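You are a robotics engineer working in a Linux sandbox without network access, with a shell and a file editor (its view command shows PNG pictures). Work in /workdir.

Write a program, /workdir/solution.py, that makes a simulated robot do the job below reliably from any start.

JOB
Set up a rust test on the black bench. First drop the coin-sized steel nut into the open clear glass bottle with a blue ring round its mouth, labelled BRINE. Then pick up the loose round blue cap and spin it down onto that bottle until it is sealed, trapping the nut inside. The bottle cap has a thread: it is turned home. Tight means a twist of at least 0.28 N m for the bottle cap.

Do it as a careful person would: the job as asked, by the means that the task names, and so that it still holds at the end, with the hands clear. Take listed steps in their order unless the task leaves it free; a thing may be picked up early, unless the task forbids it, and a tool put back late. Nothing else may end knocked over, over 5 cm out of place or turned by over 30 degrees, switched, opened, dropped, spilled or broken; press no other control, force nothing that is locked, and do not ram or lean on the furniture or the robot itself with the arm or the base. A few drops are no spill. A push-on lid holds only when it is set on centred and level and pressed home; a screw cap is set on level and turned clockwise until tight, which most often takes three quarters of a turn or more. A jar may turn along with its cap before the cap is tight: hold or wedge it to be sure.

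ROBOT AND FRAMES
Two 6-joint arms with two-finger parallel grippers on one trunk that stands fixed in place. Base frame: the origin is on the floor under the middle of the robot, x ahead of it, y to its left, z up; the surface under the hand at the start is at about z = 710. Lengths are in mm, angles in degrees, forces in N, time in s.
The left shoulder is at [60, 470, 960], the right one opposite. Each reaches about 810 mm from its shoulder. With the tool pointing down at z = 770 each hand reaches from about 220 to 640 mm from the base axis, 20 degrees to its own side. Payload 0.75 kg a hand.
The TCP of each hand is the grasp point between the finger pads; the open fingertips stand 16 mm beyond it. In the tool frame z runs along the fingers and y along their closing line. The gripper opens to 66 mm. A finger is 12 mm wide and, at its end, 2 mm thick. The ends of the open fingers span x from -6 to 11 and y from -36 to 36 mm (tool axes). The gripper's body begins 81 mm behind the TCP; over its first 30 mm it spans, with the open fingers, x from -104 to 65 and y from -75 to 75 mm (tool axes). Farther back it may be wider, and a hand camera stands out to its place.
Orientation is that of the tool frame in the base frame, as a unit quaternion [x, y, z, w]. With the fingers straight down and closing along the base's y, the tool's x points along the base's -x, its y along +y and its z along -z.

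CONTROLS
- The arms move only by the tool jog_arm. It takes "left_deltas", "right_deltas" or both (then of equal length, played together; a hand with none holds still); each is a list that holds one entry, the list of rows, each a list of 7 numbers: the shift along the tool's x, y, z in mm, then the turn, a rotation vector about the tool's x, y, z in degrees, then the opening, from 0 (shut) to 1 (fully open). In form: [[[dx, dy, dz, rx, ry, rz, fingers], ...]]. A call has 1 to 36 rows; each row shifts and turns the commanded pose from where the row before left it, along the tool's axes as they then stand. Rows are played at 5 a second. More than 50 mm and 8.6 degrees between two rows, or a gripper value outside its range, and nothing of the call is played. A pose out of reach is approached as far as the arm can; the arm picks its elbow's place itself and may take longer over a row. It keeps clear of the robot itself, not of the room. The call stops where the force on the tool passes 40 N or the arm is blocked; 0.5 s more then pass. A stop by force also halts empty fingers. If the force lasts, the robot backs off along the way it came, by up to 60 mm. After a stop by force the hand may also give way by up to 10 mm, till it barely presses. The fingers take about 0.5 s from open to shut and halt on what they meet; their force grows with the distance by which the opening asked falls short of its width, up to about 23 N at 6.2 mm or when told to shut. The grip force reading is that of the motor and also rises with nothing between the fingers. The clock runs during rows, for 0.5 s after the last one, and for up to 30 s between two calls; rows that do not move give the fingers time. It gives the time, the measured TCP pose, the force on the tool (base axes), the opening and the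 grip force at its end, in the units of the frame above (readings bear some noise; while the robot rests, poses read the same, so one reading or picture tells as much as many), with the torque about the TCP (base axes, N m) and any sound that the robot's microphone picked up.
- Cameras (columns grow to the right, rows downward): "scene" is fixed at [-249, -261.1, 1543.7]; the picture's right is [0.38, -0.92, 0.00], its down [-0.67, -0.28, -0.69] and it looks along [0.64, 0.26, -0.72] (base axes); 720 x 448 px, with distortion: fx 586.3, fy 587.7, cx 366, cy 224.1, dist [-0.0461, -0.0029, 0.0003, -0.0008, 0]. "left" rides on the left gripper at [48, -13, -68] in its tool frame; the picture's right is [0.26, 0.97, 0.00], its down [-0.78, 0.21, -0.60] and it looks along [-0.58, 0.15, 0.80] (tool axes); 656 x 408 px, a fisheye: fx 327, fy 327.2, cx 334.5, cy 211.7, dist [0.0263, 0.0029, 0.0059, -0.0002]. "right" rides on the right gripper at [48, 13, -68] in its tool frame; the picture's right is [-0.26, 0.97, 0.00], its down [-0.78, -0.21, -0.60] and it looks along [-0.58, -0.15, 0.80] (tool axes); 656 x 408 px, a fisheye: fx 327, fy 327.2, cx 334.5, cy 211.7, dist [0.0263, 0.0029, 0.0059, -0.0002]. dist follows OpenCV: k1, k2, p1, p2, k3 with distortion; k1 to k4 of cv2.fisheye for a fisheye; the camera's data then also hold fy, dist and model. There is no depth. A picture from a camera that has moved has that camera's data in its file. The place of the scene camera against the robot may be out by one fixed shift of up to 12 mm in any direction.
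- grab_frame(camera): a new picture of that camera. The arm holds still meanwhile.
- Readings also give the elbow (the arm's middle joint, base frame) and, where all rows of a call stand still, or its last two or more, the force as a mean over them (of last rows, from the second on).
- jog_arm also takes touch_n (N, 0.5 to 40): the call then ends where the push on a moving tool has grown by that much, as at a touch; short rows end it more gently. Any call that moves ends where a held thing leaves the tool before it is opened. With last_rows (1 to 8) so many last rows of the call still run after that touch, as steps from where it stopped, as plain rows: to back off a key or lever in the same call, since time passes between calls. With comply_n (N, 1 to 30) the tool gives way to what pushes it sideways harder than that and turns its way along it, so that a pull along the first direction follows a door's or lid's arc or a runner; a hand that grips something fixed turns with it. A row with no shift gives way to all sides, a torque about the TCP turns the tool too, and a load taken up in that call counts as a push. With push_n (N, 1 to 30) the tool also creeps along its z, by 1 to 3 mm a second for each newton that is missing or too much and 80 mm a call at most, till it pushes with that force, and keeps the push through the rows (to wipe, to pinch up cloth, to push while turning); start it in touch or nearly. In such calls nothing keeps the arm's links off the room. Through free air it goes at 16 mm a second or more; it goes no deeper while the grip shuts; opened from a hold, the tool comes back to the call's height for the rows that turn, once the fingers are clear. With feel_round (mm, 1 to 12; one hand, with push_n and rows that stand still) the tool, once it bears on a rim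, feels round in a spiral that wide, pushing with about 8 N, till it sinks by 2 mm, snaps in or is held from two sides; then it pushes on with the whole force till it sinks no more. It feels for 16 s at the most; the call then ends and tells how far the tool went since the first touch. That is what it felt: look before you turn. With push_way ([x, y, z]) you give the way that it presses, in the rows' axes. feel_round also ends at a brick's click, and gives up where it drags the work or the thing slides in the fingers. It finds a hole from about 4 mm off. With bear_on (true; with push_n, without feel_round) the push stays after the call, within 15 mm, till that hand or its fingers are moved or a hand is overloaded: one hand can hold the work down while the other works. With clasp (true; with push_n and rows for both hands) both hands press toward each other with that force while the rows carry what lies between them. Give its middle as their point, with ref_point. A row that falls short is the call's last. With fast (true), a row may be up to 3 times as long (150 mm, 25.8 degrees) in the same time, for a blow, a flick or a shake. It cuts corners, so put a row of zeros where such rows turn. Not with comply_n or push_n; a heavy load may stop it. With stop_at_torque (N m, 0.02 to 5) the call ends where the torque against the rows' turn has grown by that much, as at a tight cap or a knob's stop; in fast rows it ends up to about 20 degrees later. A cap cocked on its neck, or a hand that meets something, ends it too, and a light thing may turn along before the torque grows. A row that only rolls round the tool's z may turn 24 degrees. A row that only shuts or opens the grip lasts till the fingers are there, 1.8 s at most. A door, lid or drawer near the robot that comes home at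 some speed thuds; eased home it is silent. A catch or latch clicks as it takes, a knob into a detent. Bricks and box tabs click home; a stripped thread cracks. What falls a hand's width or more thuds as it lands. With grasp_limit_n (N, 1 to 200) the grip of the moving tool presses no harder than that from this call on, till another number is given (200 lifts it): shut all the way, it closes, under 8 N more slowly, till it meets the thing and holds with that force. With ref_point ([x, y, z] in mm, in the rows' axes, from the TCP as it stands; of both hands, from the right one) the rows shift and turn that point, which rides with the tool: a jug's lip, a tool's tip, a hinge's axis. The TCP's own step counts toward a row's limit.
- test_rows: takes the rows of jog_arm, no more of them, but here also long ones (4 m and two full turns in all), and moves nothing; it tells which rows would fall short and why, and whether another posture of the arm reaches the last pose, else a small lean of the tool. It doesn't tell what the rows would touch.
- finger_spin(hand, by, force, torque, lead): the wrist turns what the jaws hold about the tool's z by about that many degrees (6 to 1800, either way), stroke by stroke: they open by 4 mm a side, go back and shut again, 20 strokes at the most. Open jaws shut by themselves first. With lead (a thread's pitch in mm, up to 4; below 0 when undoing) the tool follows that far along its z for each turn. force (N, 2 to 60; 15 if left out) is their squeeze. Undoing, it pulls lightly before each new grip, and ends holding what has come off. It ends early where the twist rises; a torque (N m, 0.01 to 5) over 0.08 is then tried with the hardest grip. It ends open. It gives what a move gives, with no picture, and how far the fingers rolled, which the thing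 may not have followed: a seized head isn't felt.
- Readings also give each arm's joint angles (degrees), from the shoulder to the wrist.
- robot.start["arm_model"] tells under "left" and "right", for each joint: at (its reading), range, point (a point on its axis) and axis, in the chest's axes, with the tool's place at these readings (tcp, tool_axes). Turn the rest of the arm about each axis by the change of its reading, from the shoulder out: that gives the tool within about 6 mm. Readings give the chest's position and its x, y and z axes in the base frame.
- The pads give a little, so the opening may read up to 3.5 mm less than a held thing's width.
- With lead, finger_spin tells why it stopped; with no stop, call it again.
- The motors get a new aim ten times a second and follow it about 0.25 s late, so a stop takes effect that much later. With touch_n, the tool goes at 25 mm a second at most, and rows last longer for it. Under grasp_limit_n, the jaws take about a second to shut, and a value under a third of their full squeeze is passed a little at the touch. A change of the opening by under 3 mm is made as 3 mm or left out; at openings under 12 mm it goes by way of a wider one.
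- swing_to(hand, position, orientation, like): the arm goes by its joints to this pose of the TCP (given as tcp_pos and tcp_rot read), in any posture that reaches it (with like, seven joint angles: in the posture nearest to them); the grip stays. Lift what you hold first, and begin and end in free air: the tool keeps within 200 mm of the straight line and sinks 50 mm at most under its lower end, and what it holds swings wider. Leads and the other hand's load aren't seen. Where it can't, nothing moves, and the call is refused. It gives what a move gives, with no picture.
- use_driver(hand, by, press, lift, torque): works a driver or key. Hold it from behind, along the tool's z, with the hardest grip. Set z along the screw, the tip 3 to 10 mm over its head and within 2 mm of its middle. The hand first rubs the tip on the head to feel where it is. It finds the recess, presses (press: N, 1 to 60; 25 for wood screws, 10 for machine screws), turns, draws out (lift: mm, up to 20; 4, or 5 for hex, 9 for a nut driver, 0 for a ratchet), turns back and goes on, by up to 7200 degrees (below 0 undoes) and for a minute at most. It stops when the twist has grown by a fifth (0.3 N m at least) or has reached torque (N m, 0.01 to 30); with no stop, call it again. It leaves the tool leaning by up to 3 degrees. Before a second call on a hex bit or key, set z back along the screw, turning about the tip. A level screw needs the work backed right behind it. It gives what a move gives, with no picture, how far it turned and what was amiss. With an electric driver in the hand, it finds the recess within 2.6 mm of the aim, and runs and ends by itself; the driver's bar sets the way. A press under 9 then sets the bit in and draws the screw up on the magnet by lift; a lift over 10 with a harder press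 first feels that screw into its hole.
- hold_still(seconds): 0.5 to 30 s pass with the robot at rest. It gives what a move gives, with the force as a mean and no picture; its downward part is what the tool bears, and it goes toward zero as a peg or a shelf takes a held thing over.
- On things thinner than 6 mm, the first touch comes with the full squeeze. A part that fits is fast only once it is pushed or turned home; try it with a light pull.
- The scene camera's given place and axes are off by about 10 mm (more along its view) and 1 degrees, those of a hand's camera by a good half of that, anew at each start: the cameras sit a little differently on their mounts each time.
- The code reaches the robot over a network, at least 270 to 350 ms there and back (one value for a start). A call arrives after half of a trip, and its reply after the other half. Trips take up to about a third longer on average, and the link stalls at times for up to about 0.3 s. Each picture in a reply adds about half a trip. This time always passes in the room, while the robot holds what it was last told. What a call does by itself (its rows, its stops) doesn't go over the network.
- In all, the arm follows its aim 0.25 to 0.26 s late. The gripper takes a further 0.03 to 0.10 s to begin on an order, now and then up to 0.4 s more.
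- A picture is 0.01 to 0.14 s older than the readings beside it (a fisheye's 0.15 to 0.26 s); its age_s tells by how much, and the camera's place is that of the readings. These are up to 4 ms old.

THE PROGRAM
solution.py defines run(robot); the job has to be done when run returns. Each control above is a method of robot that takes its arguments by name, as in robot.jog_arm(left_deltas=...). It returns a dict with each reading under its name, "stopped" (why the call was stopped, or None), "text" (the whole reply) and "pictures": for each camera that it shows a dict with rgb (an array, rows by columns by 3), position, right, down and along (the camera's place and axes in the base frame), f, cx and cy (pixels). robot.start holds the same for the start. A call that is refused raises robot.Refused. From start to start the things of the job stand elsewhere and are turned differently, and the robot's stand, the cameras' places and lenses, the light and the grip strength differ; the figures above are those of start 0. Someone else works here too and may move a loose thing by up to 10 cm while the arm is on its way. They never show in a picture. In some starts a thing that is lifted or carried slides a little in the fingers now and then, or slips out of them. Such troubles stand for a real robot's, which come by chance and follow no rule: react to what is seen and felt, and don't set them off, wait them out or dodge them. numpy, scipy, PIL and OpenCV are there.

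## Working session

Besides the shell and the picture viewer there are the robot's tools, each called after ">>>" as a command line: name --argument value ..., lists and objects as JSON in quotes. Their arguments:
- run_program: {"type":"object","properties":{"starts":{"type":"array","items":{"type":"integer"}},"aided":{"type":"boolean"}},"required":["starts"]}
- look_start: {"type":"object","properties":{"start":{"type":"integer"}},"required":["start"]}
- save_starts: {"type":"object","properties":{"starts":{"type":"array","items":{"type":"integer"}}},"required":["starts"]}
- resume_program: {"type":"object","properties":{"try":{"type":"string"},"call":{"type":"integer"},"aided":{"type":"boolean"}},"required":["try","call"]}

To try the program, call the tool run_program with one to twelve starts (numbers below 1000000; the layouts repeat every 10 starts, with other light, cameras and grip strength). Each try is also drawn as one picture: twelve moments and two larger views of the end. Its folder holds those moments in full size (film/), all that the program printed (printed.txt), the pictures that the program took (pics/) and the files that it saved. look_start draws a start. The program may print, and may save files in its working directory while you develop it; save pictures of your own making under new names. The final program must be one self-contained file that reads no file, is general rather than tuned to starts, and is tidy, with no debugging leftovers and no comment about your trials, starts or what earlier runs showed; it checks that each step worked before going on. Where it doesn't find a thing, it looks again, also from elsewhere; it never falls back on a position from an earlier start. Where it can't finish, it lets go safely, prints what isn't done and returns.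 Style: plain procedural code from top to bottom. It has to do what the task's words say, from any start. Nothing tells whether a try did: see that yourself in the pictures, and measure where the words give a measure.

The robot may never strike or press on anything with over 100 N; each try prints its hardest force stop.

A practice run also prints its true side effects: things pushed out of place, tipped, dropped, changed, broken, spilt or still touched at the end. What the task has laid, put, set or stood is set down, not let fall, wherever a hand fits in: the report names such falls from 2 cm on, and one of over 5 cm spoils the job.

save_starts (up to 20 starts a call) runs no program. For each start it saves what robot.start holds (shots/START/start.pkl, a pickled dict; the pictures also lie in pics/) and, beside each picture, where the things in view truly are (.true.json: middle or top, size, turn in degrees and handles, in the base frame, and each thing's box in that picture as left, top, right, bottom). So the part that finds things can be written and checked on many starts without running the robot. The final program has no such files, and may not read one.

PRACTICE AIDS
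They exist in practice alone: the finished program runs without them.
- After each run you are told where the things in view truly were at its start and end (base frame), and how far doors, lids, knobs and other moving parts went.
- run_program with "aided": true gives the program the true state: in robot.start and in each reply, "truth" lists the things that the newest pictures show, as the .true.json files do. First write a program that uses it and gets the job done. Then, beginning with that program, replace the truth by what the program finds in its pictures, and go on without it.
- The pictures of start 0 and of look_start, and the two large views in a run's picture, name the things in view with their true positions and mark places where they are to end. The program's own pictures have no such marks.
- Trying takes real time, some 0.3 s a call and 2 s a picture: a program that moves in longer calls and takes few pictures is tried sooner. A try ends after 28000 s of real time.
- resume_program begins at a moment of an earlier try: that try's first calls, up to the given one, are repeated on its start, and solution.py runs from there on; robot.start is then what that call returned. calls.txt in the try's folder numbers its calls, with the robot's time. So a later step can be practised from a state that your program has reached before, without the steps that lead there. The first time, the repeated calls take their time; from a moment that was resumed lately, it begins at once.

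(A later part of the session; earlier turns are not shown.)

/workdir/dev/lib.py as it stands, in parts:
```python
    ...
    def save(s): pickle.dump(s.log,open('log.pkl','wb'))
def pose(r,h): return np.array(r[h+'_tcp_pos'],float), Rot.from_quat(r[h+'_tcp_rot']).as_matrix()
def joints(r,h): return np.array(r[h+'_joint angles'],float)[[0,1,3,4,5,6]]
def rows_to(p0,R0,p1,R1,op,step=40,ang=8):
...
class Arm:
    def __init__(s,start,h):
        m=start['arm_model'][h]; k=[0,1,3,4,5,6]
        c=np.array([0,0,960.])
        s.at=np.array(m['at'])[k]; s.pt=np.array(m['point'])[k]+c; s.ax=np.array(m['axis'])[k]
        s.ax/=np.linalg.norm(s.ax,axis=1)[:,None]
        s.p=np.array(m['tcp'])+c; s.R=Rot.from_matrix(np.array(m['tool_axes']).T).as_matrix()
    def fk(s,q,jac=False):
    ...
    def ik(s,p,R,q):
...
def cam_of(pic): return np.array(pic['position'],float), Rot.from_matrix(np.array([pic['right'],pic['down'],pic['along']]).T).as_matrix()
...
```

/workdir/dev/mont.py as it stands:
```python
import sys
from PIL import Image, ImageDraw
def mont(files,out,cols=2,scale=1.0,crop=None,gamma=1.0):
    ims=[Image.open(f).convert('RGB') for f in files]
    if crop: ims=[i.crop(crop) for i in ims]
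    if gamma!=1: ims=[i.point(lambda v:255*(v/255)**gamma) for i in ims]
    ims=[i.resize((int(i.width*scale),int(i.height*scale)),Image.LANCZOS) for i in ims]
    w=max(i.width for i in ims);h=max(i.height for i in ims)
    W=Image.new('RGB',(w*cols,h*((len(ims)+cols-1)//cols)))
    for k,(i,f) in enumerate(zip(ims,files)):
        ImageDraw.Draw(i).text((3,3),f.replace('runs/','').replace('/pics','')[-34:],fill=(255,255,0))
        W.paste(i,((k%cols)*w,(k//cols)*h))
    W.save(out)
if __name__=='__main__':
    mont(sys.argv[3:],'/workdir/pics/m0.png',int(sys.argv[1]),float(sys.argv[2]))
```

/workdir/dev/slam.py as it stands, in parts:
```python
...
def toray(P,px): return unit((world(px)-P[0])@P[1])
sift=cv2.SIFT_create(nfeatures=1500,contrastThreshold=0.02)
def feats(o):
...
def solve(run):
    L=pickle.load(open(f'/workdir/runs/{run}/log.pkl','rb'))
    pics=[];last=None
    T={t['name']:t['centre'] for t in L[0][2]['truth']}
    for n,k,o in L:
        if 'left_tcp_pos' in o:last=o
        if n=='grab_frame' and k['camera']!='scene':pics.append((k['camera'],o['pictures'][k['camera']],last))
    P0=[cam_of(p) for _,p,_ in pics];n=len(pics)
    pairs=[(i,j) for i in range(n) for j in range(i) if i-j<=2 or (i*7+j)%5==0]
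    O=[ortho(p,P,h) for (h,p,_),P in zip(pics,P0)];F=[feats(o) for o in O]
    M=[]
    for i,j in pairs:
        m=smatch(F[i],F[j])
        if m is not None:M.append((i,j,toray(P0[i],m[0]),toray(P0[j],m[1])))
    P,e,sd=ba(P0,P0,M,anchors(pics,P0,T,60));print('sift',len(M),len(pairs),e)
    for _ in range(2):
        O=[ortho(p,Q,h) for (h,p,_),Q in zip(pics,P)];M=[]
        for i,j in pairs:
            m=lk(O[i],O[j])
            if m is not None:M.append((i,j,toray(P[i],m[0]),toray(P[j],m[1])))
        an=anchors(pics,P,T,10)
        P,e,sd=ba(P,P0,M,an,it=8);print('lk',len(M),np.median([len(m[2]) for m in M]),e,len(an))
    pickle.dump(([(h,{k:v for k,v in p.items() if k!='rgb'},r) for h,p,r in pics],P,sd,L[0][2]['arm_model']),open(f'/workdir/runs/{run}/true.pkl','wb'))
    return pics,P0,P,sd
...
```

```bash
cd /workdir/dev; cat > fitm2.py <<'EOF'
from lib import *
from scipy.optimize import least_squares
import sys
def fit(run,h,use,verbose=False):
    pics,P,sd,am=pickle.load(open(f'/workdir/runs/{run}/true.pkl','rb'))
    A=Arm({'arm_model':am},h);D=[]
    for (hh,pic,r),Q in zip(pics,P):
        if hh!=h:continue
        p,R=pose(r,h);q=A.ik(p,R,joints(r,h));c,Rc=cam_of(pic)
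        D.append((q,R.T@(c-p),R.T@Rc,Q))
    if h=='left':D=[d for i,d in enumerate(D) if i not in (0,1,3,4,5,6,7,8,10,11,13,14)]
    mc=np.mean([d[1] for d in D],0);mR=Rot.from_matrix([d[2] for d in D]).mean().as_matrix()
    pr=np.r_[[0.1]*6,[0.05]*3,[0.5]*3,[0.1 if 's' in use else 100]*2,[0.03 if 'b' in use else 100]*3,[0.3 if 't' in use else 100]*2,[0.05 if 'k' in use else 100]*1,[0.03 if 'g' in use else 100]*6,[0.1 if 'w' in use else 100]*2]
    def res(x,raw=False):
        o=[]
        for q,_,_,Q in D:
            p,R,J=A.fk(q,True)
            dq=x[:6]+x[20:26]*0.01*(q-A.at)
            dq[1]+=-x[12]*J[2,1]/500;dq[2]+=-x[13]*J[2,2]/300
            p,R=A.fk(q+dq)
            c=p+R@(mc+x[6:9]);Rc=R@Rot.from_rotvec(np.radians(x[9:12])).as_matrix()@mR
            B=Rot.from_rotvec(np.radians([*x[17:19],0])).as_matrix()
            c=B@(c-A.pt[1])+A.pt[1]+x[14:17];Rc=B@Rc
            c=np.array([330,0,710])+(c-[330,0,710])*(1+x[19]*0.01)
            o.append(np.r_[c-Q[0],np.degrees(Rot.from_matrix(Rc@Q[1].T).as_rotvec())*5])
        if raw:return np.array(o)/[1,1,1,5,5,5]
        return np.r_[np.ravel(o),x*pr]
    s=least_squares(res,np.zeros(28));e=res(s.x,True)
    print(run,h,use,'dq',s.x[:6],'mount',s.x[6:12],'extra',s.x[12:][pr[12:]<10],'rms',np.sqrt((e**2).mean(0)))
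    if verbose:print(mc,mR);print(e)
for run in ('004_start0','004_start2'):
  for h in ('left','right'):
    for u in ('','b','bt','bts','btg'): fit(run,h,u)
EOF
python3 fitm2.py
```

```text
004_start0 left  dq [ 0.7   2.   -2.17 -5.57  4.01  4.16] mount [  5.2   -4.86 -14.29  -0.18  -0.44  -0.14] extra [] rms [0.78 1.88 1.41 0.14 0.12 0.1 ]
004_start0 left b dq [ 1.76  0.33  0.27 -5.48  3.41  5.21] mount [  6.27  -4.07 -14.22  -0.17  -0.49  -0.19] extra [12.85 -2.72 -1.85] rms [0.45 0.61 0.38 0.11 0.12 0.09]
004_start0 left bt dq [ 1.79 -0.38  0.37 -5.28  3.43  5.19] mount [  6.17  -4.08 -14.55  -0.12  -0.5   -0.19] extra [13.7  -2.57 -2.33  0.66  0.16] rms [0.35 0.6  0.39 0.1  0.07 0.09]
004_start0 left bts dq [ 1.84 -0.81  0.78 -5.29  3.59  5.23] mount [  6.17  -4.11 -16.08  -0.12  -0.5   -0.19] extra [ 0.32 -0.45 14.28 -2.54 -5.12  0.63  0.17] rms [0.34 0.57 0.38 0.09 0.08 0.09]
004_start0 left btg dq [ 1.91 -0.24 -0.06 -5.21  3.77  5.32] mount [  6.09  -4.13 -16.64  -0.1   -0.5   -0.19] extra [14.63 -1.27 -4.34  0.7   0.12 -0.29  0.65  0.68 -0.36  0.83  0.04] rms [0.33 0.55 0.33 0.08 0.06 0.09]
004_start0 right  dq [-0.08 -0.18  0.21  0.81 -0.48  0.14] mount [ 5.82  2.36  3.87  0.06  0.13 -0.  ] extra [] rms [0.54 0.46 0.39 0.07 0.12 0.07]
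004_start0 right b dq [-0.14  0.11 -0.3   0.81 -0.29  0.08] mount [ 5.61  2.6   1.84  0.07  0.15 -0.01] extra [-1.53 -1.17 -2.15] rms [0.42 0.4  0.21 0.07 0.12 0.07]
004_start0 right bt dq [-0.16  0.41 -0.29  0.83 -0.3   0.06] mount [ 5.61  2.6   1.82  0.08  0.16 -0.01] extra [-1.55 -1.1  -2.26  0.24 -0.21] rms [0.43 0.4  0.22 0.06 0.12 0.07]
004_start0 right bts dq [-0.16  0.55 -0.1   0.86 -0.26  0.05] mount [ 5.6   2.58  0.79  0.08  0.16 -0.01] extra [-0.08 -0.3  -1.68 -1.27 -3.31  0.23 -0.24] rms [0.46 0.38 0.18 0.06 0.1  0.07]
004_start0 right btg dq [-0.12  0.46 -0.43  0.86 -0.18  0.1 ] mount [ 5.57  2.61  1.28  0.08  0.15 -0.01] extra [-1.48 -1.68 -2.69  0.23 -0.24 -0.    0.16  0.32 -1.22  0.2  -0.03] rms [0.47 0.37 0.17 0.06 0.1  0.08]
004_start2 left  dq [ 0.27  0.58 -0.3  -1.38  0.32  2.09] mount [ 1.09  3.87 -2.18 -0.35  0.38 -0.12] extra [] rms [0.46 0.63 0.44 0.07 0.08 0.08]
004_start2 left b dq [ 0.35  0.5  -0.08 -1.37  0.18  2.17] mount [ 1.23  3.93  0.31 -0.35  0.37 -0.12] extra [ 0.89 -0.22  2.95] rms [0.46 0.54 0.48 0.07 0.08 0.08]
004_start2 left bt dq [ 0.34  0.48  0.02 -1.14  0.22  2.1 ] mount [ 1.14  3.9  -0.18 -0.32  0.39 -0.12] extra [ 1.57 -0.24  1.93  0.07 -0.28] rms [0.35 0.53 0.49 0.07 0.08 0.05]
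004_start2 left bts dq [ 0.34  0.52  0.08 -1.13  0.22  2.09] mount [ 1.13  3.91 -0.44 -0.32  0.39 -0.12] extra [-0.02 -0.09  1.52 -0.18  1.69  0.07 -0.29] rms [0.35 0.53 0.47 0.07 0.08 0.05]
004_start2 left btg dq [ 0.39  0.65 -0.47 -1.12  0.48  2.12] mount [ 1.09  3.89 -1.59 -0.31  0.4  -0.12] extra [ 1.49  0.7   0.82  0.13 -0.27 -0.07  0.42  0.61  1.28  0.64 -0.06] rms [0.34 0.51 0.35 0.06 0.07 0.05]
004_start2 right  dq [ 1.36 -0.54  0.78 -2.11 -2.25  1.15] mount [-6.91 -1.8  10.32 -1.02 -0.52  0.05] extra [] rms [0.75 0.81 0.58 0.07 0.12 0.05]
004_start2 right b dq [ 0.63 -0.36  0.2  -2.09 -1.86  0.43] mount [-7.12 -2.12  7.18 -1.05 -0.52  0.02] extra [-5.88  2.79 -4.55] rms [0.28 0.16 0.47 0.08 0.1  0.05]
004_start2 right bt dq [ 0.66 -0.93  0.16 -2.22 -1.86  0.49] mount [-7.09 -2.14  7.36 -1.05 -0.55  0.02] extra [-6.01  2.68 -4.06 -0.44  0.48] rms [0.25 0.16 0.4  0.08 0.07 0.05]
004_start2 right bts dq [ 0.73 -1.43  0.64 -2.23 -1.69  0.56] mount [-7.1  -2.13  5.45 -1.05 -0.54  0.03] extra [ 0.37 -0.52 -5.19  2.81 -7.41 -0.41  0.48] rms [0.24 0.17 0.38 0.07 0.08 0.05]
004_start2 right btg dq [ 0.71 -1.13  0.2  -2.26 -1.73  0.56] mount [-7.11 -2.12  6.47 -1.07 -0.54  0.03] extra [-5.45  2.72 -5.3  -0.45  0.52  0.11  0.37  0.19 -0.09  0.32 -0.04] rms [0.27 0.17 0.37 0.08 0.07 0.04]
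```

```bash
cd /workdir/dev; cat > t3.py <<'EOF'
from lib import *
for run in ('003_start0','004_start0','004_start2'):
  L=pickle.load(open(f'../runs/{run}/log.pkl','rb'))
  for h in ('left','right'):
    A=Arm(L[0][2],h);cp,cR=pose(L[0][2],h);D=[];T=[];moved=False
    for n,k,o in L[1:]:
        if n=='jog_arm':
            moved=h+'_deltas' in k
            for row in k.get(h+'_deltas',[[]])[0]:
                cp=cp+cR@row[:3];cR=cR@Rot.from_rotvec(np.radians(row[3:6])).as_matrix()
        if n in('hold_still','jog_arm') and moved:
            q=A.ik(*pose(o,h),joints(o,h));qc=A.ik(cp,cR,q);J=A.fk(q,True)[2]
            D.append(qc-q);T.append(J[:3].T@o[h+'_force']/1000+J[3:].T@o[h+'_moment'])
    if not D:continue
    D=np.array(D);T=np.array(T)
    f=[np.polyfit(T[:,i],D[:,i],1) for i in range(6)]
    print(run,h,'deg/Nm',np.array([x[0] for x in f]),'off',np.array([x[1] for x in f]),'res',np.array([np.std(D[:,i]-np.polyval(f[i],T[:,i])) for i in range(6)]),'\n    lag p85',np.percentile(D,85,axis=0),'p15',np.percentile(D,15,axis=0),'tau',np.percentile(np.abs(T),85,axis=0))
EOF
python3 t3.py; cd ../runs/004_start2/pics; ls | grep png | sed -n '18,24p;34,36p' | tr '\n' ' '
```

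```text
003_start0 left deg/Nm [-0.38 -0.2  -0.06  0.3   0.04 -1.42] off [-0.16 -0.24 -0.22 -0.02  0.06 -0.1 ] res [0.23 0.54 0.3  0.06 0.25 0.2 ] 
    lag p85 [0.15 0.38 0.25 0.07 0.23 0.08] p15 [-0.5  -0.98 -0.47 -0.11 -0.24 -0.42] tau [0.47 2.44 4.25 0.27 2.37 0.08]
004_start0 left deg/Nm [-0.16  0.02 -0.03  0.07 -0.01 -2.35] off [ 0.02 -0.38 -0.23 -0.16  0.12  0.04] res [0.14 0.76 0.33 0.18 0.26 0.29] 
    lag p85 [0.19 0.64 0.04 0.02 0.34 0.39] p15 [-0.1  -1.05 -0.4  -0.46 -0.16 -0.33] tau [0.44 2.83 5.31 0.23 3.99 0.05]
004_start0 right deg/Nm [-0.14 -0.03 -0.1  -0.12  0.05 -5.04] off [-0.04 -0.38  0.17  0.31 -0.17 -0.13] res [0.07 0.74 0.34 0.16 0.3  0.24] 
    lag p85 [0.04 0.32 0.63 0.5  0.21 0.2 ] p15 [-0.12 -1.3  -0.7   0.15 -0.58 -0.38] tau [0.35 2.63 5.98 0.19 3.79 0.05]
004_start2 left deg/Nm [-0.11 -0.08 -0.09 -0.57  0.04 -2.69] off [ 0.   -0.32 -0.07  0.05 -0.05  0.05] res [0.13 0.89 0.28 0.26 0.34 0.31] 
    lag p85 [0.17 0.85 0.39 0.26 0.32 0.4 ] p15 [-0.13 -1.29 -0.53 -0.36 -0.4  -0.33] tau [0.46 2.88 5.21 0.18 3.45 0.06]
004_start2 right deg/Nm [-0.11 -0.25 -0.04 -0.04 -0.01 -4.87] off [-0.03 -0.37  0.29  0.14 -0.21 -0.07] res [0.09 0.71 0.23 0.14 0.26 0.16] 
    lag p85 [0.08 0.18 0.54 0.26 0.07 0.31] p15 [-0.13 -1.46 -0.02  0.03 -0.49 -0.42] tau [0.46 2.66 4.54 0.21 3.17 0.07]
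021_left.png 023_left.png 027_left.png 031_left.png 035_left.png 039_left.png 043_left.png 083_right.png 087_right.png 091_right.png 
```

```bash
cd /workdir/dev; cat > t3.py <<'EOF'
from lib import *
for run in ('003_start0','004_start0','004_start2'):
  L=pickle.load(open(f'../runs/{run}/log.pkl','rb'))
  for h in ('left','right'):
    A=Arm(L[0][2],h);cp,cR=pose(L[0][2],h);D=[];T=[];moved=False
    for n,k,o in L[1:]:
        if n=='jog_arm':
            moved=h+'_deltas' in k
            for row in k.get(h+'_deltas',[[]])[0]:
                cp=cp+cR@row[:3];cR=cR@Rot.from_rotvec(np.radians(row[3:6])).as_matrix()
        if n in('hold_still','jog_arm') and moved:
            q=A.ik(*pose(o,h),joints(o,h));qc=A.ik(cp,cR,q);p,R,J=A.fk(q,True)
            F=np.array(o[h+'_force']);M=np.array(o[h+'_moment'])
            D.append(qc-q);T.append([J[:3].T@F/1000,J[3:].T@M,J[3:].T@np.cross(R[:,2]*0.2,F)])
    if not D:continue
    D=np.array(D);T=np.array(T)
    print(run,h)
    for i in range(6):
        X=np.c_[T[:,:,i] if i<3 else T[:,:2,i],np.ones(len(T))]
        c=np.linalg.lstsq(X,D[:,i],rcond=1e-3)[0];print('  ',i,c,'res',np.std(D[:,i]-X@c).round(2),end='')
        if i%3==2:print()
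EOF
python3 t3.py
```

```text
003_start0 left
   0 [ -0.05   3.47 -27.93  -0.15] res 0.13   1 [-0.39 -0.23  0.35  0.09] res 0.13   2 [-0.27  0.12  0.41 -0.1 ] res 0.2
   3 [ 0.06  0.81 -0.02] res 0.05   4 [-0.09 -1.13  0.03] res 0.16   5 [ 0.   -1.44 -0.1 ] res 0.2
004_start0 left
   0 [-0.12  0.24  0.47  0.02] res 0.14   1 [-0.37 -0.26  0.35  0.19] res 0.24   2 [-0.22 -0.17  0.27 -0.16] res 0.3
   3 [ 0.01  1.11 -0.17] res 0.17   4 [-0.03 -0.5   0.1 ] res 0.25   5 [ 0.01 -2.31  0.04] res 0.29
004_start0 right
   0 [-0.12  0.41  0.29 -0.03] res 0.06   1 [-0.4  -0.53  0.35 -0.38] res 0.28   2 [-0.39 -0.51  0.44  0.14] res 0.25
   3 [-0.52  0.99  0.33] res 0.12   4 [ 0.01 -0.73 -0.18] res 0.2   5 [ 0.06 -5.01 -0.13] res 0.24
004_start2 left
   0 [-0.13 -0.38  0.23  0.01] res 0.13   1 [-0.45 -0.85  0.36  0.22] res 0.26   2 [-0.15  0.27  0.12 -0.02] res 0.23
   3 [-0.63 -1.44  0.03] res 0.26   4 [-0.02 -0.8  -0.08] res 0.22   5 [ 0.01 -2.71  0.05] res 0.31
004_start2 right
   0 [-0.16  0.46  0.63 -0.02] res 0.07   1 [-0.41 -0.77  0.31 -0.4 ] res 0.21   2 [-0.15 -0.15  0.16  0.27] res 0.21
   3 [-0.12  0.23  0.13] res 0.14   4 [-0.04 -0.68 -0.18] res 0.19   5 [ 0.04 -4.83 -0.07] res 0.16
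```

```bash
cd /workdir/dev; cat > p1_base.py <<'EOF'
"""Drop the steel nut into the BRINE bottle, then screw the blue cap down on it.

The arms' readings are some degrees off, so the program first measures each arm against the
bench with its hand camera. All places below are true places, in mm, in the frame so found.
"""
import cv2
import numpy as np
from scipy.optimize import least_squares
from scipy.spatial.transform import Rotation

HANDS = ("left", "right")
BENCH = 710.0
UP = np.array([0.0, 0.0, 1.0])
TIP = 16.0                       # the fingertips stand this far beyond the TCP
FULL_WIDTH = 66.0
WRIST = 200.0                    # from the wrist's middle to the TCP
CLEAR_Z = 930.0                  # a TCP at this height passes over the glassware
JOINTS = [0, 1, 3, 4, 5, 6]      # the joints that move, among the seven readings
PLAY = np.array([0.12, 0.65, 0.4, 0.15, 0.2, 0.25])   # half of each joint's friction band, degrees

# An arm's errors: joint offsets (6), base shift (3), base tilt (2), camera shift (3) and turn (3).
ERROR_SPREAD = np.array([1.5, 1.5, 1.5, 4, 4, 4, 8, 8, 6, 0.4, 0.4, 6, 6, 8, 0.7, 0.7, 0.7])
VIEW_SPREAD = np.array([0.4, 0.4, 0.4, 0.08, 0.08, 0.08])

MAP_STEP = 1.25
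MAP_X, MAP_Y = np.meshgrid(np.arange(130, 630, MAP_STEP), np.arange(-430, 430, MAP_STEP), indexing="ij")
MAP = np.dstack([MAP_X, MAP_Y, np.full_like(MAP_X, BENCH)]).astype(np.float32)


class Unfinished(Exception):
    """A step could not be done; the text says which."""


# ---------------------------------------------------------------- geometry

def turn(degrees):
    return cv2.Rodrigues(np.radians(np.asarray(degrees, float)))[0]


def turn_of(rotation):
    return np.degrees(Rotation.from_matrix(rotation).as_rotvec())


def frame(place=(0, 0, 0), rotation=np.eye(3)):
    pose = np.eye(4)
    pose[:3, :3], pose[:3, 3] = rotation, place
    return pose


def shifted(pose, shift):
    return frame(pose[:3, 3] + shift, pose[:3, :3])


def carry(pose, points):
    return np.asarray(points) @ pose[:3, :3].T + pose[:3, 3]


def unit(vectors):
    return vectors / np.linalg.norm(vectors, axis=-1, keepdims=True)


def cross_matrices(vectors):
    return np.cross(np.eye(3), vectors[:, None, :])


def pointing_down(yaw, pitch=0.0, roll=0.0):
    """Fingers down, the camera looking toward the heading yaw; pitch swings the tips back from it."""
    return turn([0, 0, yaw]) @ np.diag([-1.0, 1.0, -1.0]) @ turn([0, pitch, 0]) @ turn([roll, 0, 0])


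# ---------------------------------------------------------------- the arms

def read_pose(reading, hand):
    return frame(reading[hand + "_tcp_pos"], Rotation.from_quat(reading[hand + "_tcp_rot"]).as_matrix())


def camera_pose(picture):
    axes = np.array([picture["right"], picture["down"], picture["along"]]).T
    return frame(picture["position"], Rotation.from_matrix(axes).as_matrix())


def describe_arm(start, hand):
    model = start["arm_model"][hand]
    chest = np.array(start["chest position"], float)
    points = np.array(model["point"])[JOINTS] + chest
    return {
        "hand": hand,
        "side": 1 if hand == "left" else -1,
        "at": np.array(model["at"])[JOINTS],
        "range": np.array(model["range"])[JOINTS],
        "points": points,
        "axes": unit(np.array(model["axis"])[JOINTS]),
        "tool": frame(model["tcp"] + chest, Rotation.from_matrix(np.array(model["tool_axes"]).T).as_matrix()),
        "mount": np.linalg.inv(read_pose(start, hand)) @ camera_pose(start["pictures"][hand]),
        "errors": np.zeros(len(ERROR_SPREAD)),
        "slack": np.zeros(6),
        "grip": 1.0,
        "q": np.array(model["at"])[JOINTS],
    }


def chain(arm, q):
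    """The tool's pose, and each joint's axis and a point on it, at the joint angles q."""
    pose, axes, points = np.eye(4), [], []
    for axis, point, angle in zip(arm["axes"], arm["points"], q - arm["at"]):
        axes.append(pose[:3, :3] @ axis)
        points.append(carry(pose, point))
        rotation = turn(axis * angle)
        pose = pose @ frame(point - rotation @ point, rotation)
    return pose @ arm["tool"], np.array(axes), np.array(points)


def solve_joints(arm, pose, q):
    """The joint angles near q that put the tool at pose, or as near to it as they get."""
    q = q.copy()
    for _ in range(80):
        now, axes, points = chain(arm, q)
        miss = np.r_[pose[:3, 3] - now[:3, 3], WRIST * np.radians(turn_of(pose[:3, :3] @ now[:3, :3].T))]
        if np.linalg.norm(miss) < 0.005:
            break
        slope = np.c_[np.cross(axes, now[:3, 3] - points), WRIST * axes].T
        step = np.degrees(np.linalg.solve(slope.T @ slope + 9 * np.eye(6), slope.T @ miss))
        q += step * min(1.0, 12 / np.abs(step).max())
    return q


def base_error(arm):
    rotation, shoulder = turn([*arm["errors"][9:11], 0]), arm["points"][1]
    return frame(shoulder - rotation @ shoulder + arm["errors"][6:9], rotation)


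def true_tool(arm, q=None):
    return base_error(arm) @ chain(arm, (arm["q"] if q is None else q) + arm["errors"][:6])[0]


def true_mount(arm):
    return frame(arm["mount"][:3, 3] + arm["errors"][11:14], turn(arm["errors"][14:17]) @ arm["mount"][:3, :3])


def joints_for(arm, pose, q=None):
    """The joint readings at which the tool truly stands at pose."""
    offsets = arm["errors"][:6]
    return solve_joints(arm, np.linalg.inv(base_error(arm)) @ pose, (arm["q"] if q is None else q) + offsets) - offsets


def stretch(arm, pose):
    """How far the wrist is from the shoulder with the tool at pose."""
    return np.linalg.norm(carry(pose, [0, 0, -WRIST]) - carry(base_error(arm), arm["points"][1]))


def call(job, control, **arguments):
    """Use a control of the robot and take up its readings."""
    reading = job["reading"] = getattr(job["robot"], control)(**arguments)
    for hand in HANDS:
        arm = job[hand]
        arm["q"] = solve_joints(arm, read_pose(reading, hand), np.array(reading[hand + "_joint angles"])[JOINTS])
    return reading


def settle(job, arm):
    """Wait till the arm stands still."""
    for _ in range(10):
        before = true_tool(arm)
        call(job, "hold_still", seconds=0.6)
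        if np.abs(carry(true_tool(arm), [0, 0, -100]) - carry(before, [0, 0, -100])).max() < 0.35:
            break


def rows_between(start, end, count, grip):
    """Rows that lead straight from one pose to another, easing in and out."""
    shift, spin = end[:3, 3] - start[:3, 3], turn_of(start[:3, :3].T @ end[:3, :3])
    rows, rotation = [], start[:3, :3]
    for share in np.diff((1 - np.cos(np.linspace(0, np.pi, count + 1))) / 2):
        rows.append([*(rotation.T @ shift * share).tolist(), *(spin * share).tolist(), grip])
        rotation = rotation @ turn(spin * share)
    return rows


def step_to(job, arm, pose, speed, **options):
    """One call toward pose. Each joint's friction band is taken up first, so that all start together."""
    q = arm["q"]
    now = true_tool(arm)
    distance = np.linalg.norm(pose[:3, 3] - now[:3, 3])
    spin = turn_of(now[:3, :3].T @ pose[:3, :3])
    count = max(7.9 * distance / speed, np.linalg.norm(spin) / 4.5, min(6, 1.5 * np.sqrt(distance)))
    if count > 34:
        share = 34 / count
        pose = frame(now[:3, 3] + share * (pose[:3, 3] - now[:3, 3]), now[:3, :3] @ turn(share * spin))
    goal = joints_for(arm, pose)
    change = goal - q
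    slack = np.where(np.abs(change) > 0.03, np.sign(change) * PLAY, arm["slack"])
    taut = chain(arm, q + slack)[0]
    rows = rows_between(chain(arm, q + arm["slack"])[0], taut, 1, arm["grip"])
    rows += rows_between(taut, chain(arm, goal + slack)[0], int(np.clip(np.ceil(count), 1, 34)), arm["grip"])
    reading = call(job, "jog_arm", **{arm["hand"] + "_deltas": [rows]}, **options)
    moved = arm["q"] - q
    arm["slack"] = np.where(np.abs(moved) > 0.5, np.sign(moved) * PLAY, np.clip(goal + slack - arm["q"], -PLAY, PLAY))
    return reading["stopped"]


def miss_of(arm, pose):
    """How far the tool is from pose; a degree counts as three millimetres."""
    now = true_tool(arm)
    return max(np.linalg.norm(pose[:3, 3] - now[:3, 3]), 3 * np.linalg.norm(turn_of(now[:3, :3].T @ pose[:3, :3])))


def move(job, arm, pose, within=8.0, speed=90.0):
    """Take the tool straight to pose and correct till it is there. Tells whether it got there."""
    stops = 0
    for _ in range(12):
        if miss_of(arm, pose) < within:
            return True
        if step_to(job, arm, pose, speed / (1 + stops)):
            stops += 1
            if stops > 2:
                break
    return miss_of(arm, pose) < 2 * within


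def set_grip(job, arm, width, **options):
    """Open or shut the fingers toward a width; gives the width they then have."""
    arm["grip"] = float(np.clip(width / FULL_WIDTH, 0, 1))
    rows = [[0, 0, 0, 0, 0, 0, arm["grip"]]] * 4
    return call(job, "jog_arm", **{arm["hand"] + "_deltas": [rows]}, **options)[arm["hand"] + "_gripper_width"]


# ---------------------------------------------------------------- the hand cameras

def to_pixels(picture, points):
    """Where points, given in the camera's axes, lie in the fisheye picture."""
    across = np.hypot(points[..., 0], points[..., 1]) + 1e-9
    angle = np.arctan2(across, points[..., 2])
    scale = angle * np.polyval([*picture["dist"][::-1], 1], angle ** 2) / across
    return np.stack([picture["cx"] + picture["f"] * scale * points[..., 0],
                     picture["cy"] + picture["fy"] * scale * points[..., 1]], -1)


def to_rays(picture, pixels):
    """The lines of sight of pixels, in the camera's axes."""
    x, y = (pixels[..., 0] - picture["cx"]) / picture["f"], (pixels[..., 1] - picture["cy"]) / picture["fy"]
    angle = bent = np.hypot(x, y) + 1e-9
    for _ in range(8):
        angle = bent / np.polyval([*picture["dist"][::-1], 1], angle ** 2)
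    return np.stack([np.sin(angle) * x / bent, np.sin(angle) * y / bent, np.cos(angle)], -1)


def view_pose(job, view):
    """Where the camera truly was for a view."""
    arm = job[view["hand"]]
    pose = true_tool(arm, view["q"]) @ true_mount(arm)
    return frame(pose[:3, 3] + view["nudge"][:3], turn(view["nudge"][3:]) @ pose[:3, :3])


def on_level(pose, rays, z):
    """Where lines of sight from a camera at pose meet the level z."""
    ways = rays @ pose[:3, :3].T
    return pose[:3, 3] + ways * ((z - pose[2, 3]) / np.minimum(ways[..., 2], -1e-3))[..., None]


def unhidden(job, view, margin):
    """A mask of the picture's pixels that the hand's own fingers do not cover."""
    mask = np.ones(view["rgb"].shape[:2], np.uint8)
    to_camera = np.linalg.inv(true_mount(job[view["hand"]]))
    sections = [(TIP, -6, 6, 2.5), (-35, -17, 17, 20), (-55, -22, 22, 36), (-85, -26, 26, 42)]
    for side in (1, -1):
        corners = [[[x, side * (view["width"] / 2 + y), z] for x in (back, front) for y in (0, thick)]
                   for z, back, front, thick in sections]
        for near, far in zip(corners, corners[1:]):
            pixels = to_pixels(view, carry(to_camera, near + far))
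            cv2.fillConvexPoly(mask, cv2.convexHull(pixels.round().astype(np.int32)), 0)
    return cv2.erode(mask, np.ones((2 * margin + 1, 2 * margin + 1), np.uint8))


def take_view(job, arm):
    settle(job, arm)
    picture = job["robot"].grab_frame(camera=arm["hand"])["pictures"][arm["hand"]]
    return dict(picture, hand=arm["hand"], q=arm["q"], nudge=np.zeros(6),
                width=job["reading"][arm["hand"] + "_gripper_width"])


# ---------------------------------------------------------------- measuring the arms against the bench

def map_bench(job, view):
    """Lay the view flat on the bench and bring out the mottling of the bare bench top."""
    pose = view["mapped_from"] = view_pose(job, view)
    height = pose[2, 3] - BENCH
    light = np.log(view["rgb"].astype(np.float32).mean(2) + 8)
    smooth, free = cv2.GaussianBlur(light, (0, 0), 1.5), unhidden(job, view, 12)
    pixels = to_pixels(view, (MAP - pose[:3, 3]) @ pose[:3, :3]).astype(np.float32)
    near = np.linalg.norm(MAP[..., :2] - pose[:2, 3], axis=-1) < 1.5 * height
    near &= cv2.remap(free, pixels, None, cv2.INTER_NEAREST) > 0
    level = np.percentile(cv2.remap(smooth, pixels, None, cv2.INTER_NEAREST)[near], 35) if near.any() else 0
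    bare = cv2.erode((np.abs(smooth - level) < 0.58).astype(np.uint8), np.ones((7, 7), np.uint8))
    mask = (near & (cv2.remap(bare, pixels, None, cv2.INTER_NEAREST) > 0)).astype(np.float32)
    blurred = cv2.GaussianBlur(light, (0, 0), float(np.clip(0.5 * MAP_STEP * view["f"] / height, 0.3, 2)))
    flat = cv2.remap(blurred, pixels, None, cv2.INTER_LINEAR) * mask
    fine, coarse = (cv2.GaussianBlur(flat, (0, 0), s) / (cv2.GaussianBlur(mask, (0, 0), s) + 1e-4) for s in (1.2, 6))
    view["map"] = np.clip(128 + 700 * (fine - coarse) * mask, 0, 255).astype(np.uint8)
    view["bare"] = mask.astype(np.uint8)


def map_rays(view, spots):
    pose = view["mapped_from"]
    places = MAP[0, 0] + np.c_[spots[:, 1], spots[:, 0], np.zeros(len(spots))] * MAP_STEP
    return unit((places - pose[:3, 3]) @ pose[:3, :3])


def match_roughly(first, second):
    """Spots of the bench that two maps share, however far the maps are out of register."""
    for view in (first, second):
        if "features" not in view:
            inner = cv2.erode(view["bare"], np.ones((7, 7), np.uint8))
            spots, codes = cv2.SIFT_create(1500, contrastThreshold=0.02).detectAndCompute(view["map"], inner)
            view["features"] = np.array([spot.pt for spot in spots], np.float32), codes
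    (spots_a, codes_a), (spots_b, codes_b) = first["features"], second["features"]
    if min(len(spots_a), len(spots_b)) < 20:
        return None
    pairs = [a for a, b in cv2.BFMatcher().knnMatch(codes_a, codes_b, k=2) if a.distance < 0.85 * b.distance]
    a, b = spots_a[[pair.queryIdx for pair in pairs]], spots_b[[pair.trainIdx for pair in pairs]]
    close = np.linalg.norm(a - b, axis=1) * MAP_STEP < 100
    if close.sum() < 12:
        return None
    fitting = cv2.findHomography(a[close], b[close], cv2.RANSAC, 2.0)[1].ravel() > 0
    return (a[close][fitting], b[close][fitting]) if fitting.sum() >= 12 else None


def match_closely(first, second):
    """Spots of the bench that two maps share, to a fraction of a millimetre."""
    shared = cv2.blur((first["bare"] & second["bare"]).astype(np.float32), (25, 25))
    a = np.argwhere(shared[::14, ::14] > 0.9)[:, ::-1].astype(np.float32) * 14
    if len(a) < 10:
        return None
    b, tracked, _ = cv2.calcOpticalFlowPyrLK(first["map"], second["map"], a, None, winSize=(25, 25), maxLevel=1)
    alike = np.array([
        found and cv2.matchTemplate(cv2.getRectSubPix(first["map"], (25, 25), here),
                                    cv2.getRectSubPix(second["map"], (25, 25), there),
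                                    cv2.TM_CCOEFF_NORMED)[0, 0] > 0.62
        for here, there, found in zip(a.tolist(), b.tolist(), tracked.ravel() > 0)], bool)
    return (a[alike], b[alike]) if alike.sum() >= 10 else None


def link_views(job, index, matcher, count):
    """Match a view with the earlier ones that overlap it most."""
    views = job["views"]
    overlaps = [np.count_nonzero(views[index]["bare"] & other["bare"]) for other in views[:index]]
    for other in np.argsort(overlaps)[::-1][:count]:
        spots = matcher(views[index], views[other])
        if spots is not None:
            job["links"].append((index, other, map_rays(views[index], spots[0]), map_rays(views[other], spots[1])))


def camera_slopes(job, view, pose):
    """How a view's camera shifts (mm) and turns (radians) with each of its arm's errors."""
    arm = job[view["hand"]]
    base = base_error(arm)
    tool, axes, points = chain(arm, view["q"] + arm["errors"][:6])
    tool_axes, place = (base @ tool)[:3, :3].T, pose[:3, 3]
    axes = np.r_[axes @ base[:3, :3].T, np.eye(3)[:2], tool_axes]
    pivots = np.r_[carry(base, points[[0, 1, 2, 3, 4, 5, 1, 1]]), [place] * 3]
    turns = np.radians(np.c_[np.cross(axes, place - pivots), axes])
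    return np.r_[turns[:6], np.eye(6)[:3], turns[6:8], np.c_[tool_axes, np.zeros((3, 3))], turns[8:]].T


def fit_arms(job, rounds, slackness=1.0):
    """Fit both arms' errors so that all views agree on one level bench top."""
    views, size, noise = job["views"], len(ERROR_SPREAD), 0.003
    own = np.diag([1, 1, 1, *np.radians([1, 1, 1])])
    for round_ in range(rounds):
        poses = [view_pose(job, view) for view in views]
        slopes = np.zeros((len(views), 6, 2 * size + 6 * len(views)))
        for i, view in enumerate(views):
            first = size * HANDS.index(view["hand"])
            slopes[i, :, first:first + size] = camera_slopes(job, view, poses[i])
            slopes[i, :, 2 * size + 6 * i:2 * size + 6 * i + 6] = own
        values = np.concatenate([job[hand]["errors"] for hand in HANDS] + [view["nudge"] for view in views])
        trust = np.concatenate([ERROR_SPREAD ** -2.0] * 2 + [
            VIEW_SPREAD ** -2.0 / (1 + np.sum((view["nudge"] / VIEW_SPREAD) ** 2) / 30) for view in views])
        normal, pull = np.diag(trust), trust * values
        cutoff = noise * max(1.0, slackness * 0.5 ** round_)
        for i, j, rays_i, rays_j in job["links"]:
            spots = on_level(poses[i], rays_i, BENCH)
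            ways, sights = spots - poses[i][:3, 3], spots - poses[j][:3, 3]
            lengths = np.linalg.norm(sights, axis=1)[:, None]
            sights, seen = sights / lengths, rays_j @ poses[j][:3, :3].T
            across = (np.eye(3) - sights[:, :, None] * sights[:, None, :]) / lengths[:, None]
            along = across @ (np.eye(3) - (ways / ways[:, 2:])[:, :, None] * UP)
            slope = np.concatenate([along, -along @ cross_matrices(ways), -across, cross_matrices(seen)], 2)
            weights = noise ** -2 / (1 + np.sum((sights - seen) ** 2, 1) / cutoff ** 2)
            weighted = (slope * weights[:, None, None]).reshape(-1, 12).T
            both = np.r_[slopes[i], slopes[j]]
            normal += both.T @ (weighted @ slope.reshape(-1, 12)) @ both
            pull += both.T @ (weighted @ (sights - seen).ravel())
        values -= np.linalg.solve(normal, pull)
        for hand, errors in zip(HANDS, values[:2 * size].reshape(2, size)):
            job[hand]["errors"] = errors
        for view, nudge in zip(views, values[2 * size:].reshape(-1, 6)):
            view["nudge"] = nudge


def parking(arm):
    return frame([300, 300 * arm["side"], 1010], pointing_down(0))


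def measure_arms(job):
    """Picture the bench from many postures of each arm and fit the arms' errors."""
    postures = [(290, 200, 990, 0, 0, 0), (300, 130, 950, 0, 20, 0), (330, 90, 950, -45, -22, 0),
                (340, 70, 945, -90, 0, 0), (340, 130, 950, -90, 22, 0), (380, 40, 950, -90, -28, 0),
                (400, 100, 945, -150, 0, 0), (330, 110, 955, -100, 0, 20), (330, 130, 955, -70, 0, -20),
                (300, 60, 945, -20, 0, 0), (310, 60, 945, 50, 0, 0)]
    for hand in HANDS:
        move(job, job[hand], parking(job[hand]))
    for hand in HANDS:
        arm = job[hand]
        side = arm["side"]
        for x, y, z, yaw, pitch, roll in postures:
            move(job, arm, frame([x, side * y, z], pointing_down(side * yaw, pitch, side * roll)), within=25)
            job["views"].append(take_view(job, arm))
        move(job, arm, parking(arm), within=25)
    for matcher, slackness in ((match_roughly, 30), (match_closely, 4), (match_closely, 1)):
        job["links"] = []
        for index, view in enumerate(job["views"]):
            map_bench(job, view)
            link_views(job, index, matcher, 8)
        fit_arms(job, 10, slackness)


def look(job, arm):
    """Take a view, and refine the arm's measure with the bench that it shows."""
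    view = take_view(job, arm)
    map_bench(job, view)
    job["views"].append(view)
    link_views(job, len(job["views"]) - 1, match_closely, 6)
    fit_arms(job, 5, 4)
    return view
EOF
cat > devtools.py <<'EOF'
import pickle, os, time, numpy as np
np.set_printoptions(suppress=True,linewidth=200,precision=2)
class Logged:
    def __init__(s,robot):
        s.r=robot; s.start=robot.start; s.Refused=robot.Refused; s.log=[('start',{},robot.start)]
    def __getattr__(s,n):
        f=getattr(s.r,n)
        def g(**k):
            o=f(**k); s.log.append((n,k,o)); return o
        return g
    def save(s): pickle.dump(s.log,open('log.pkl','wb'))
    def truth(s):
        T={}
        for n,k,o in s.log:
            for t in o.get('truth',[]) or []: T[t['name']]=t
        return T
def say(*a):
    with open('notes.txt','a') as f: print(*a,file=f)
def dump(job,name='job.pkl'):
    pickle.dump({k:v for k,v in job.items() if k!='robot'},open(name,'wb'))
def mark(job,name):
    n=len(job['robot'].log)-1
    say('MARK',name,'call',n); dump(job,f'job_{name}.pkl')
EOF
cat > /workdir/solution.py <<'EOF'
import sys; sys.path.insert(0,'/workdir/dev')
exec(open('/workdir/dev/p1_base.py').read())
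from devtools import *
def run(robot):
    robot=Logged(robot)
    job={"robot":robot,"reading":robot.start,"views":[],"links":[]}
    for h in HANDS: job[h]=describe_arm(robot.start,h)
    try:
        t=time.process_time()
        measure_arms(job)
        say('cpu',time.process_time()-t,'links',len(job['links']))
        for h in HANDS: say(h,job[h]['errors'])
        say(np.abs([v['nudge'] for v in job['views']]).max(0))
        mark(job,'cal')
        T=robot.truth()
        for h,nm in (('left','bottle cap'),('right','nut')):
            arm=job[h]; c=np.array(T[nm]['centre'],float)
            R=pointing_down(0)
            for z in (CLEAR_Z,820,770):
                n=len(robot.log); P=frame([c[0],c[1],z],R)
                ok=move(job,arm,P,within=0.7 if z<800 else 5); say(h,z,ok,len(robot.log)-n,true_tool(arm)[:3,3]-P[:3,3])
                v=look(job,arm); say('  nudge',v['nudge'],arm['errors'])
            P=frame([c[0],c[1],735],R); n=len(robot.log)
            ok=move(job,arm,P,within=0.7,speed=30); say(h,z,ok,len(robot.log)-n,true_tool(arm)[:3,3]-P[:3,3])
            look(job,arm)
            st=step_to(job,arm,shifted(P,[0,0,-20]),10,touch_n=4)
            say('touch',st,true_tool(arm)[:3,3],job['reading'][h+'_force'])
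            call(job,'hold_still',seconds=1);say('touch',true_tool(arm)[:3,3],job['reading'][h+'_force'])
            move(job,arm,frame([c[0],c[1],CLEAR_Z],R))
            move(job,arm,parking(arm))
        b=np.array(T['lab bottle']['centre'],float)
        arm=job['right']
        for d,z,yaw,pitch in ((0,900,0,0),(0,880,60,0),(0,880,120,0),(-30,880,90,-30)):
            move(job,arm,frame([b[0],b[1]+d,max(z,true_tool(arm)[2,3])],pointing_down(yaw,pitch)),within=5)
            move(job,arm,frame([b[0],b[1]+d,z],pointing_down(yaw,pitch)),within=2); look(job,arm)
        dump(job)
    finally: robot.save()
EOF
```

```text
(no output)
```

>>> run_program --starts '[0]' --aided true

```text
start 0: the program ran to its end; ended at 377 s after 198 calls; force stops 0; side effects: none; picture: runs/005_start0/film.png
truly, at the start (base frame, mm): nut middle [319.0, -261.0, 714.0], turned -38.0 degrees; lab bottle middle [279.0, -83.0, 780.0], turned 129.0 degrees; bottle cap middle [300.0, 70.0, 718.0], turned -90.0 degrees; marker cap middle [476.0, 46.0, 718.0], turned -176.0 degrees; marker pen middle [471.0, 97.0, 719.0], turned -176.0 degrees; conical flask middle [530.0, -120.0, 782.0], turned -90.0 degrees; stirrer plate stir dial middle [573.0, 5.0, 760.0], turned to 0.0 degrees (shut 0.0, open 180.0); stirrer plate heat dial middle [573.0, 95.0, 760.0], turned to 270.0 degrees (shut 270.0, open 0.0); small lab beaker middle [561.0, 221.0, 748.0], turned -120.0 degrees
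truly, at the end (base frame, mm): nut middle [382.0, -289.0, 714.0], turned -36.0 degrees; lab bottle middle [279.0, -83.0, 780.0], turned 129.0 degrees; bottle cap middle [300.0, 70.0, 718.0], turned -90.0 degrees; conical flask middle [530.0, -120.0, 782.0], turned -90.0 degrees; marker cap middle [476.0, 46.0, 718.0], turned -176.0 degrees; petri dish middle [500.0, -240.0, 717.0], turned -90.0 degrees; medium lab beaker middle [510.0, 310.0, 757.0], turned -80.0 degrees; marker pen middle [471.0, 97.0, 719.0], turned -176.0 degrees; stirrer plate stir dial middle [573.0, 5.0, 760.0], turned to 0.0 degrees (shut 0.0, open 180.0); first strip end middle [470.0, 404.0, 711.0], turned to 0.0 degrees (shut 0.0, open 90.0); stirrer plate heat dial middle [573.0, 95.0, 760.0], turned to 270.0 degrees (shut 270.0, open 0.0); pad of report forms middle [490.0, -390.0, 714.0], turned -85.0 degrees; small lab beaker middle [561.0, 221.0, 748.0], turned -120.0 degrees; aluminium strip middle [470.0, 454.0, 711.0], turned -90.0 degrees; blue bottle cap middle [660.0, 350.0, 878.0], turned -90.0 degrees; second strip end middle [501.0, 419.0, 711.0], turned to 0.0 degrees (shut 0.0, open 90.0)
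truly, parts that move: stirrer plate stir dial turns from 0 (shut) to 180 (open) degrees: 0 at the start, 0 to 0 on the way, 0 at the end; stirrer plate heat dial turns from 270 (shut) to 0 (open) degrees: 270 at the start, 270 to 270 on the way, 270 at the end; first strip end turns from 0 (shut) to 90 (open) degrees: 0 at the start, 0 to 0 on the way, 0 at the end; second strip end turns from 0 (shut) to 90 (open) degrees: 0 at the start, 0 to 0 on the way, 0 at the end; third strip end turns from 0 (shut) to 90 (open) degrees: 0 at the start, 0 to 0 on the way, 0 at the end; green buffer plunger slides from 0 (shut) to 19 (open) mm: -0 at the start, -0 to -0 on the way, -0 at the end; lab balance tare button slides from 0 (shut) to 2 (open) mm: -0 at the start, -0 to -0 on the way, -0 at the end
```

```bash
cd /workdir; d=$(ls -d runs/* | tail -1); cat $d/notes.txt; cd $d/pics; python3 /workdir/dev/mont.py 2 1 $(ls *.png | tail -9 | sed -n '1p;5,9p')
```

```text
cpu 21.936959931999997 links 140
left [  0.76   0.17   0.4   -5.39   3.47   5.08  -0.11  -1.79  -1.19   0.18  -0.02   6.32  -3.84 -12.76  -0.01  -0.51  -0.13]
right [ 0.7   0.11 -0.2   0.89 -0.35  0.01  0.11  1.79 -2.46  0.09 -0.07  4.78  3.13  2.98  0.15  0.34 -0.02]
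[0.48 0.44 0.47 0.15 0.12 0.15]
MARK cal call 79
left 930.0 True 1 [ 2.28 -1.92 -1.95]
  nudge [-0.01  0.43 -0.01 -0.07  0.01  0.03] [  0.76   0.13   0.42  -5.38   3.46   5.09  -0.12  -1.72  -1.14   0.2   -0.01   6.31  -3.77 -12.84  -0.    -0.5   -0.13]
left 820 True 1 [-3.17  1.32  0.2 ]
  nudge [ 0.34 -0.04  0.15 -0.   -0.1   0.03] [  0.75   0.14   0.45  -5.3    3.46   5.08  -0.07  -1.64  -1.2    0.21  -0.11   6.31  -3.79 -12.86   0.01  -0.51  -0.13]
left 770 False 12 [1.36 0.16 1.83]
  nudge [ 0.21 -0.24  0.04  0.02 -0.01 -0.03] [  0.75   0.1    0.45  -5.31   3.51   5.07  -0.06  -1.73  -1.58   0.21  -0.11   6.3   -3.84 -12.89   0.    -0.51  -0.13]
left 770 True 12 [-0.68 -0.6   0.31]
touch stopped in row 3 (left hand): the force on the tool changed by as much as was asked; the commanded pose now lies on the row's line, as far along as the tool got [300.65  68.01 736.59] [-2.3, 2.9, -0.1]
touch [300.64  68.72 736.47] [0.8, -1.9, -1.5]
right 930.0 True 1 [ 3.25  1.76 -1.34]
  nudge [-0.28 -0.01  0.17 -0.01 -0.    0.03] [ 0.71  0.08 -0.18  0.84 -0.37 -0.03  0.04  1.91 -1.86  0.08 -0.02  4.89  3.09  2.96  0.16  0.34 -0.02]
right 820 True 1 [0.92 1.37 1.76]
  nudge [-0.11 -0.08  0.07 -0.02  0.03 -0.04] [ 0.7   0.07 -0.13  0.85 -0.4  -0.05  0.05  1.98 -1.67  0.07 -0.02  4.89  3.08  2.98  0.16  0.34 -0.02]
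right 770 False 12 [-0.1   0.32  0.67]
  nudge [ 0.04 -0.07  0.1   0.03  0.04 -0.07] [ 0.7   0.1  -0.09  0.88 -0.42 -0.04  0.06  1.97 -1.58  0.09 -0.08  4.9   3.08  3.    0.16  0.34 -0.02]
right 770 False 12 [0.58 1.17 0.63]
touch stopped in row 3 (right hand): the force on the tool changed by as much as was asked; the commanded pose now lies on the row's line, as far along as the tool got [ 320.68 -258.67  736.38] [3.7, 4.8, 0.3]
touch [ 320.38 -258.97  736.28] [4.1, 4.0, 1.2]
```

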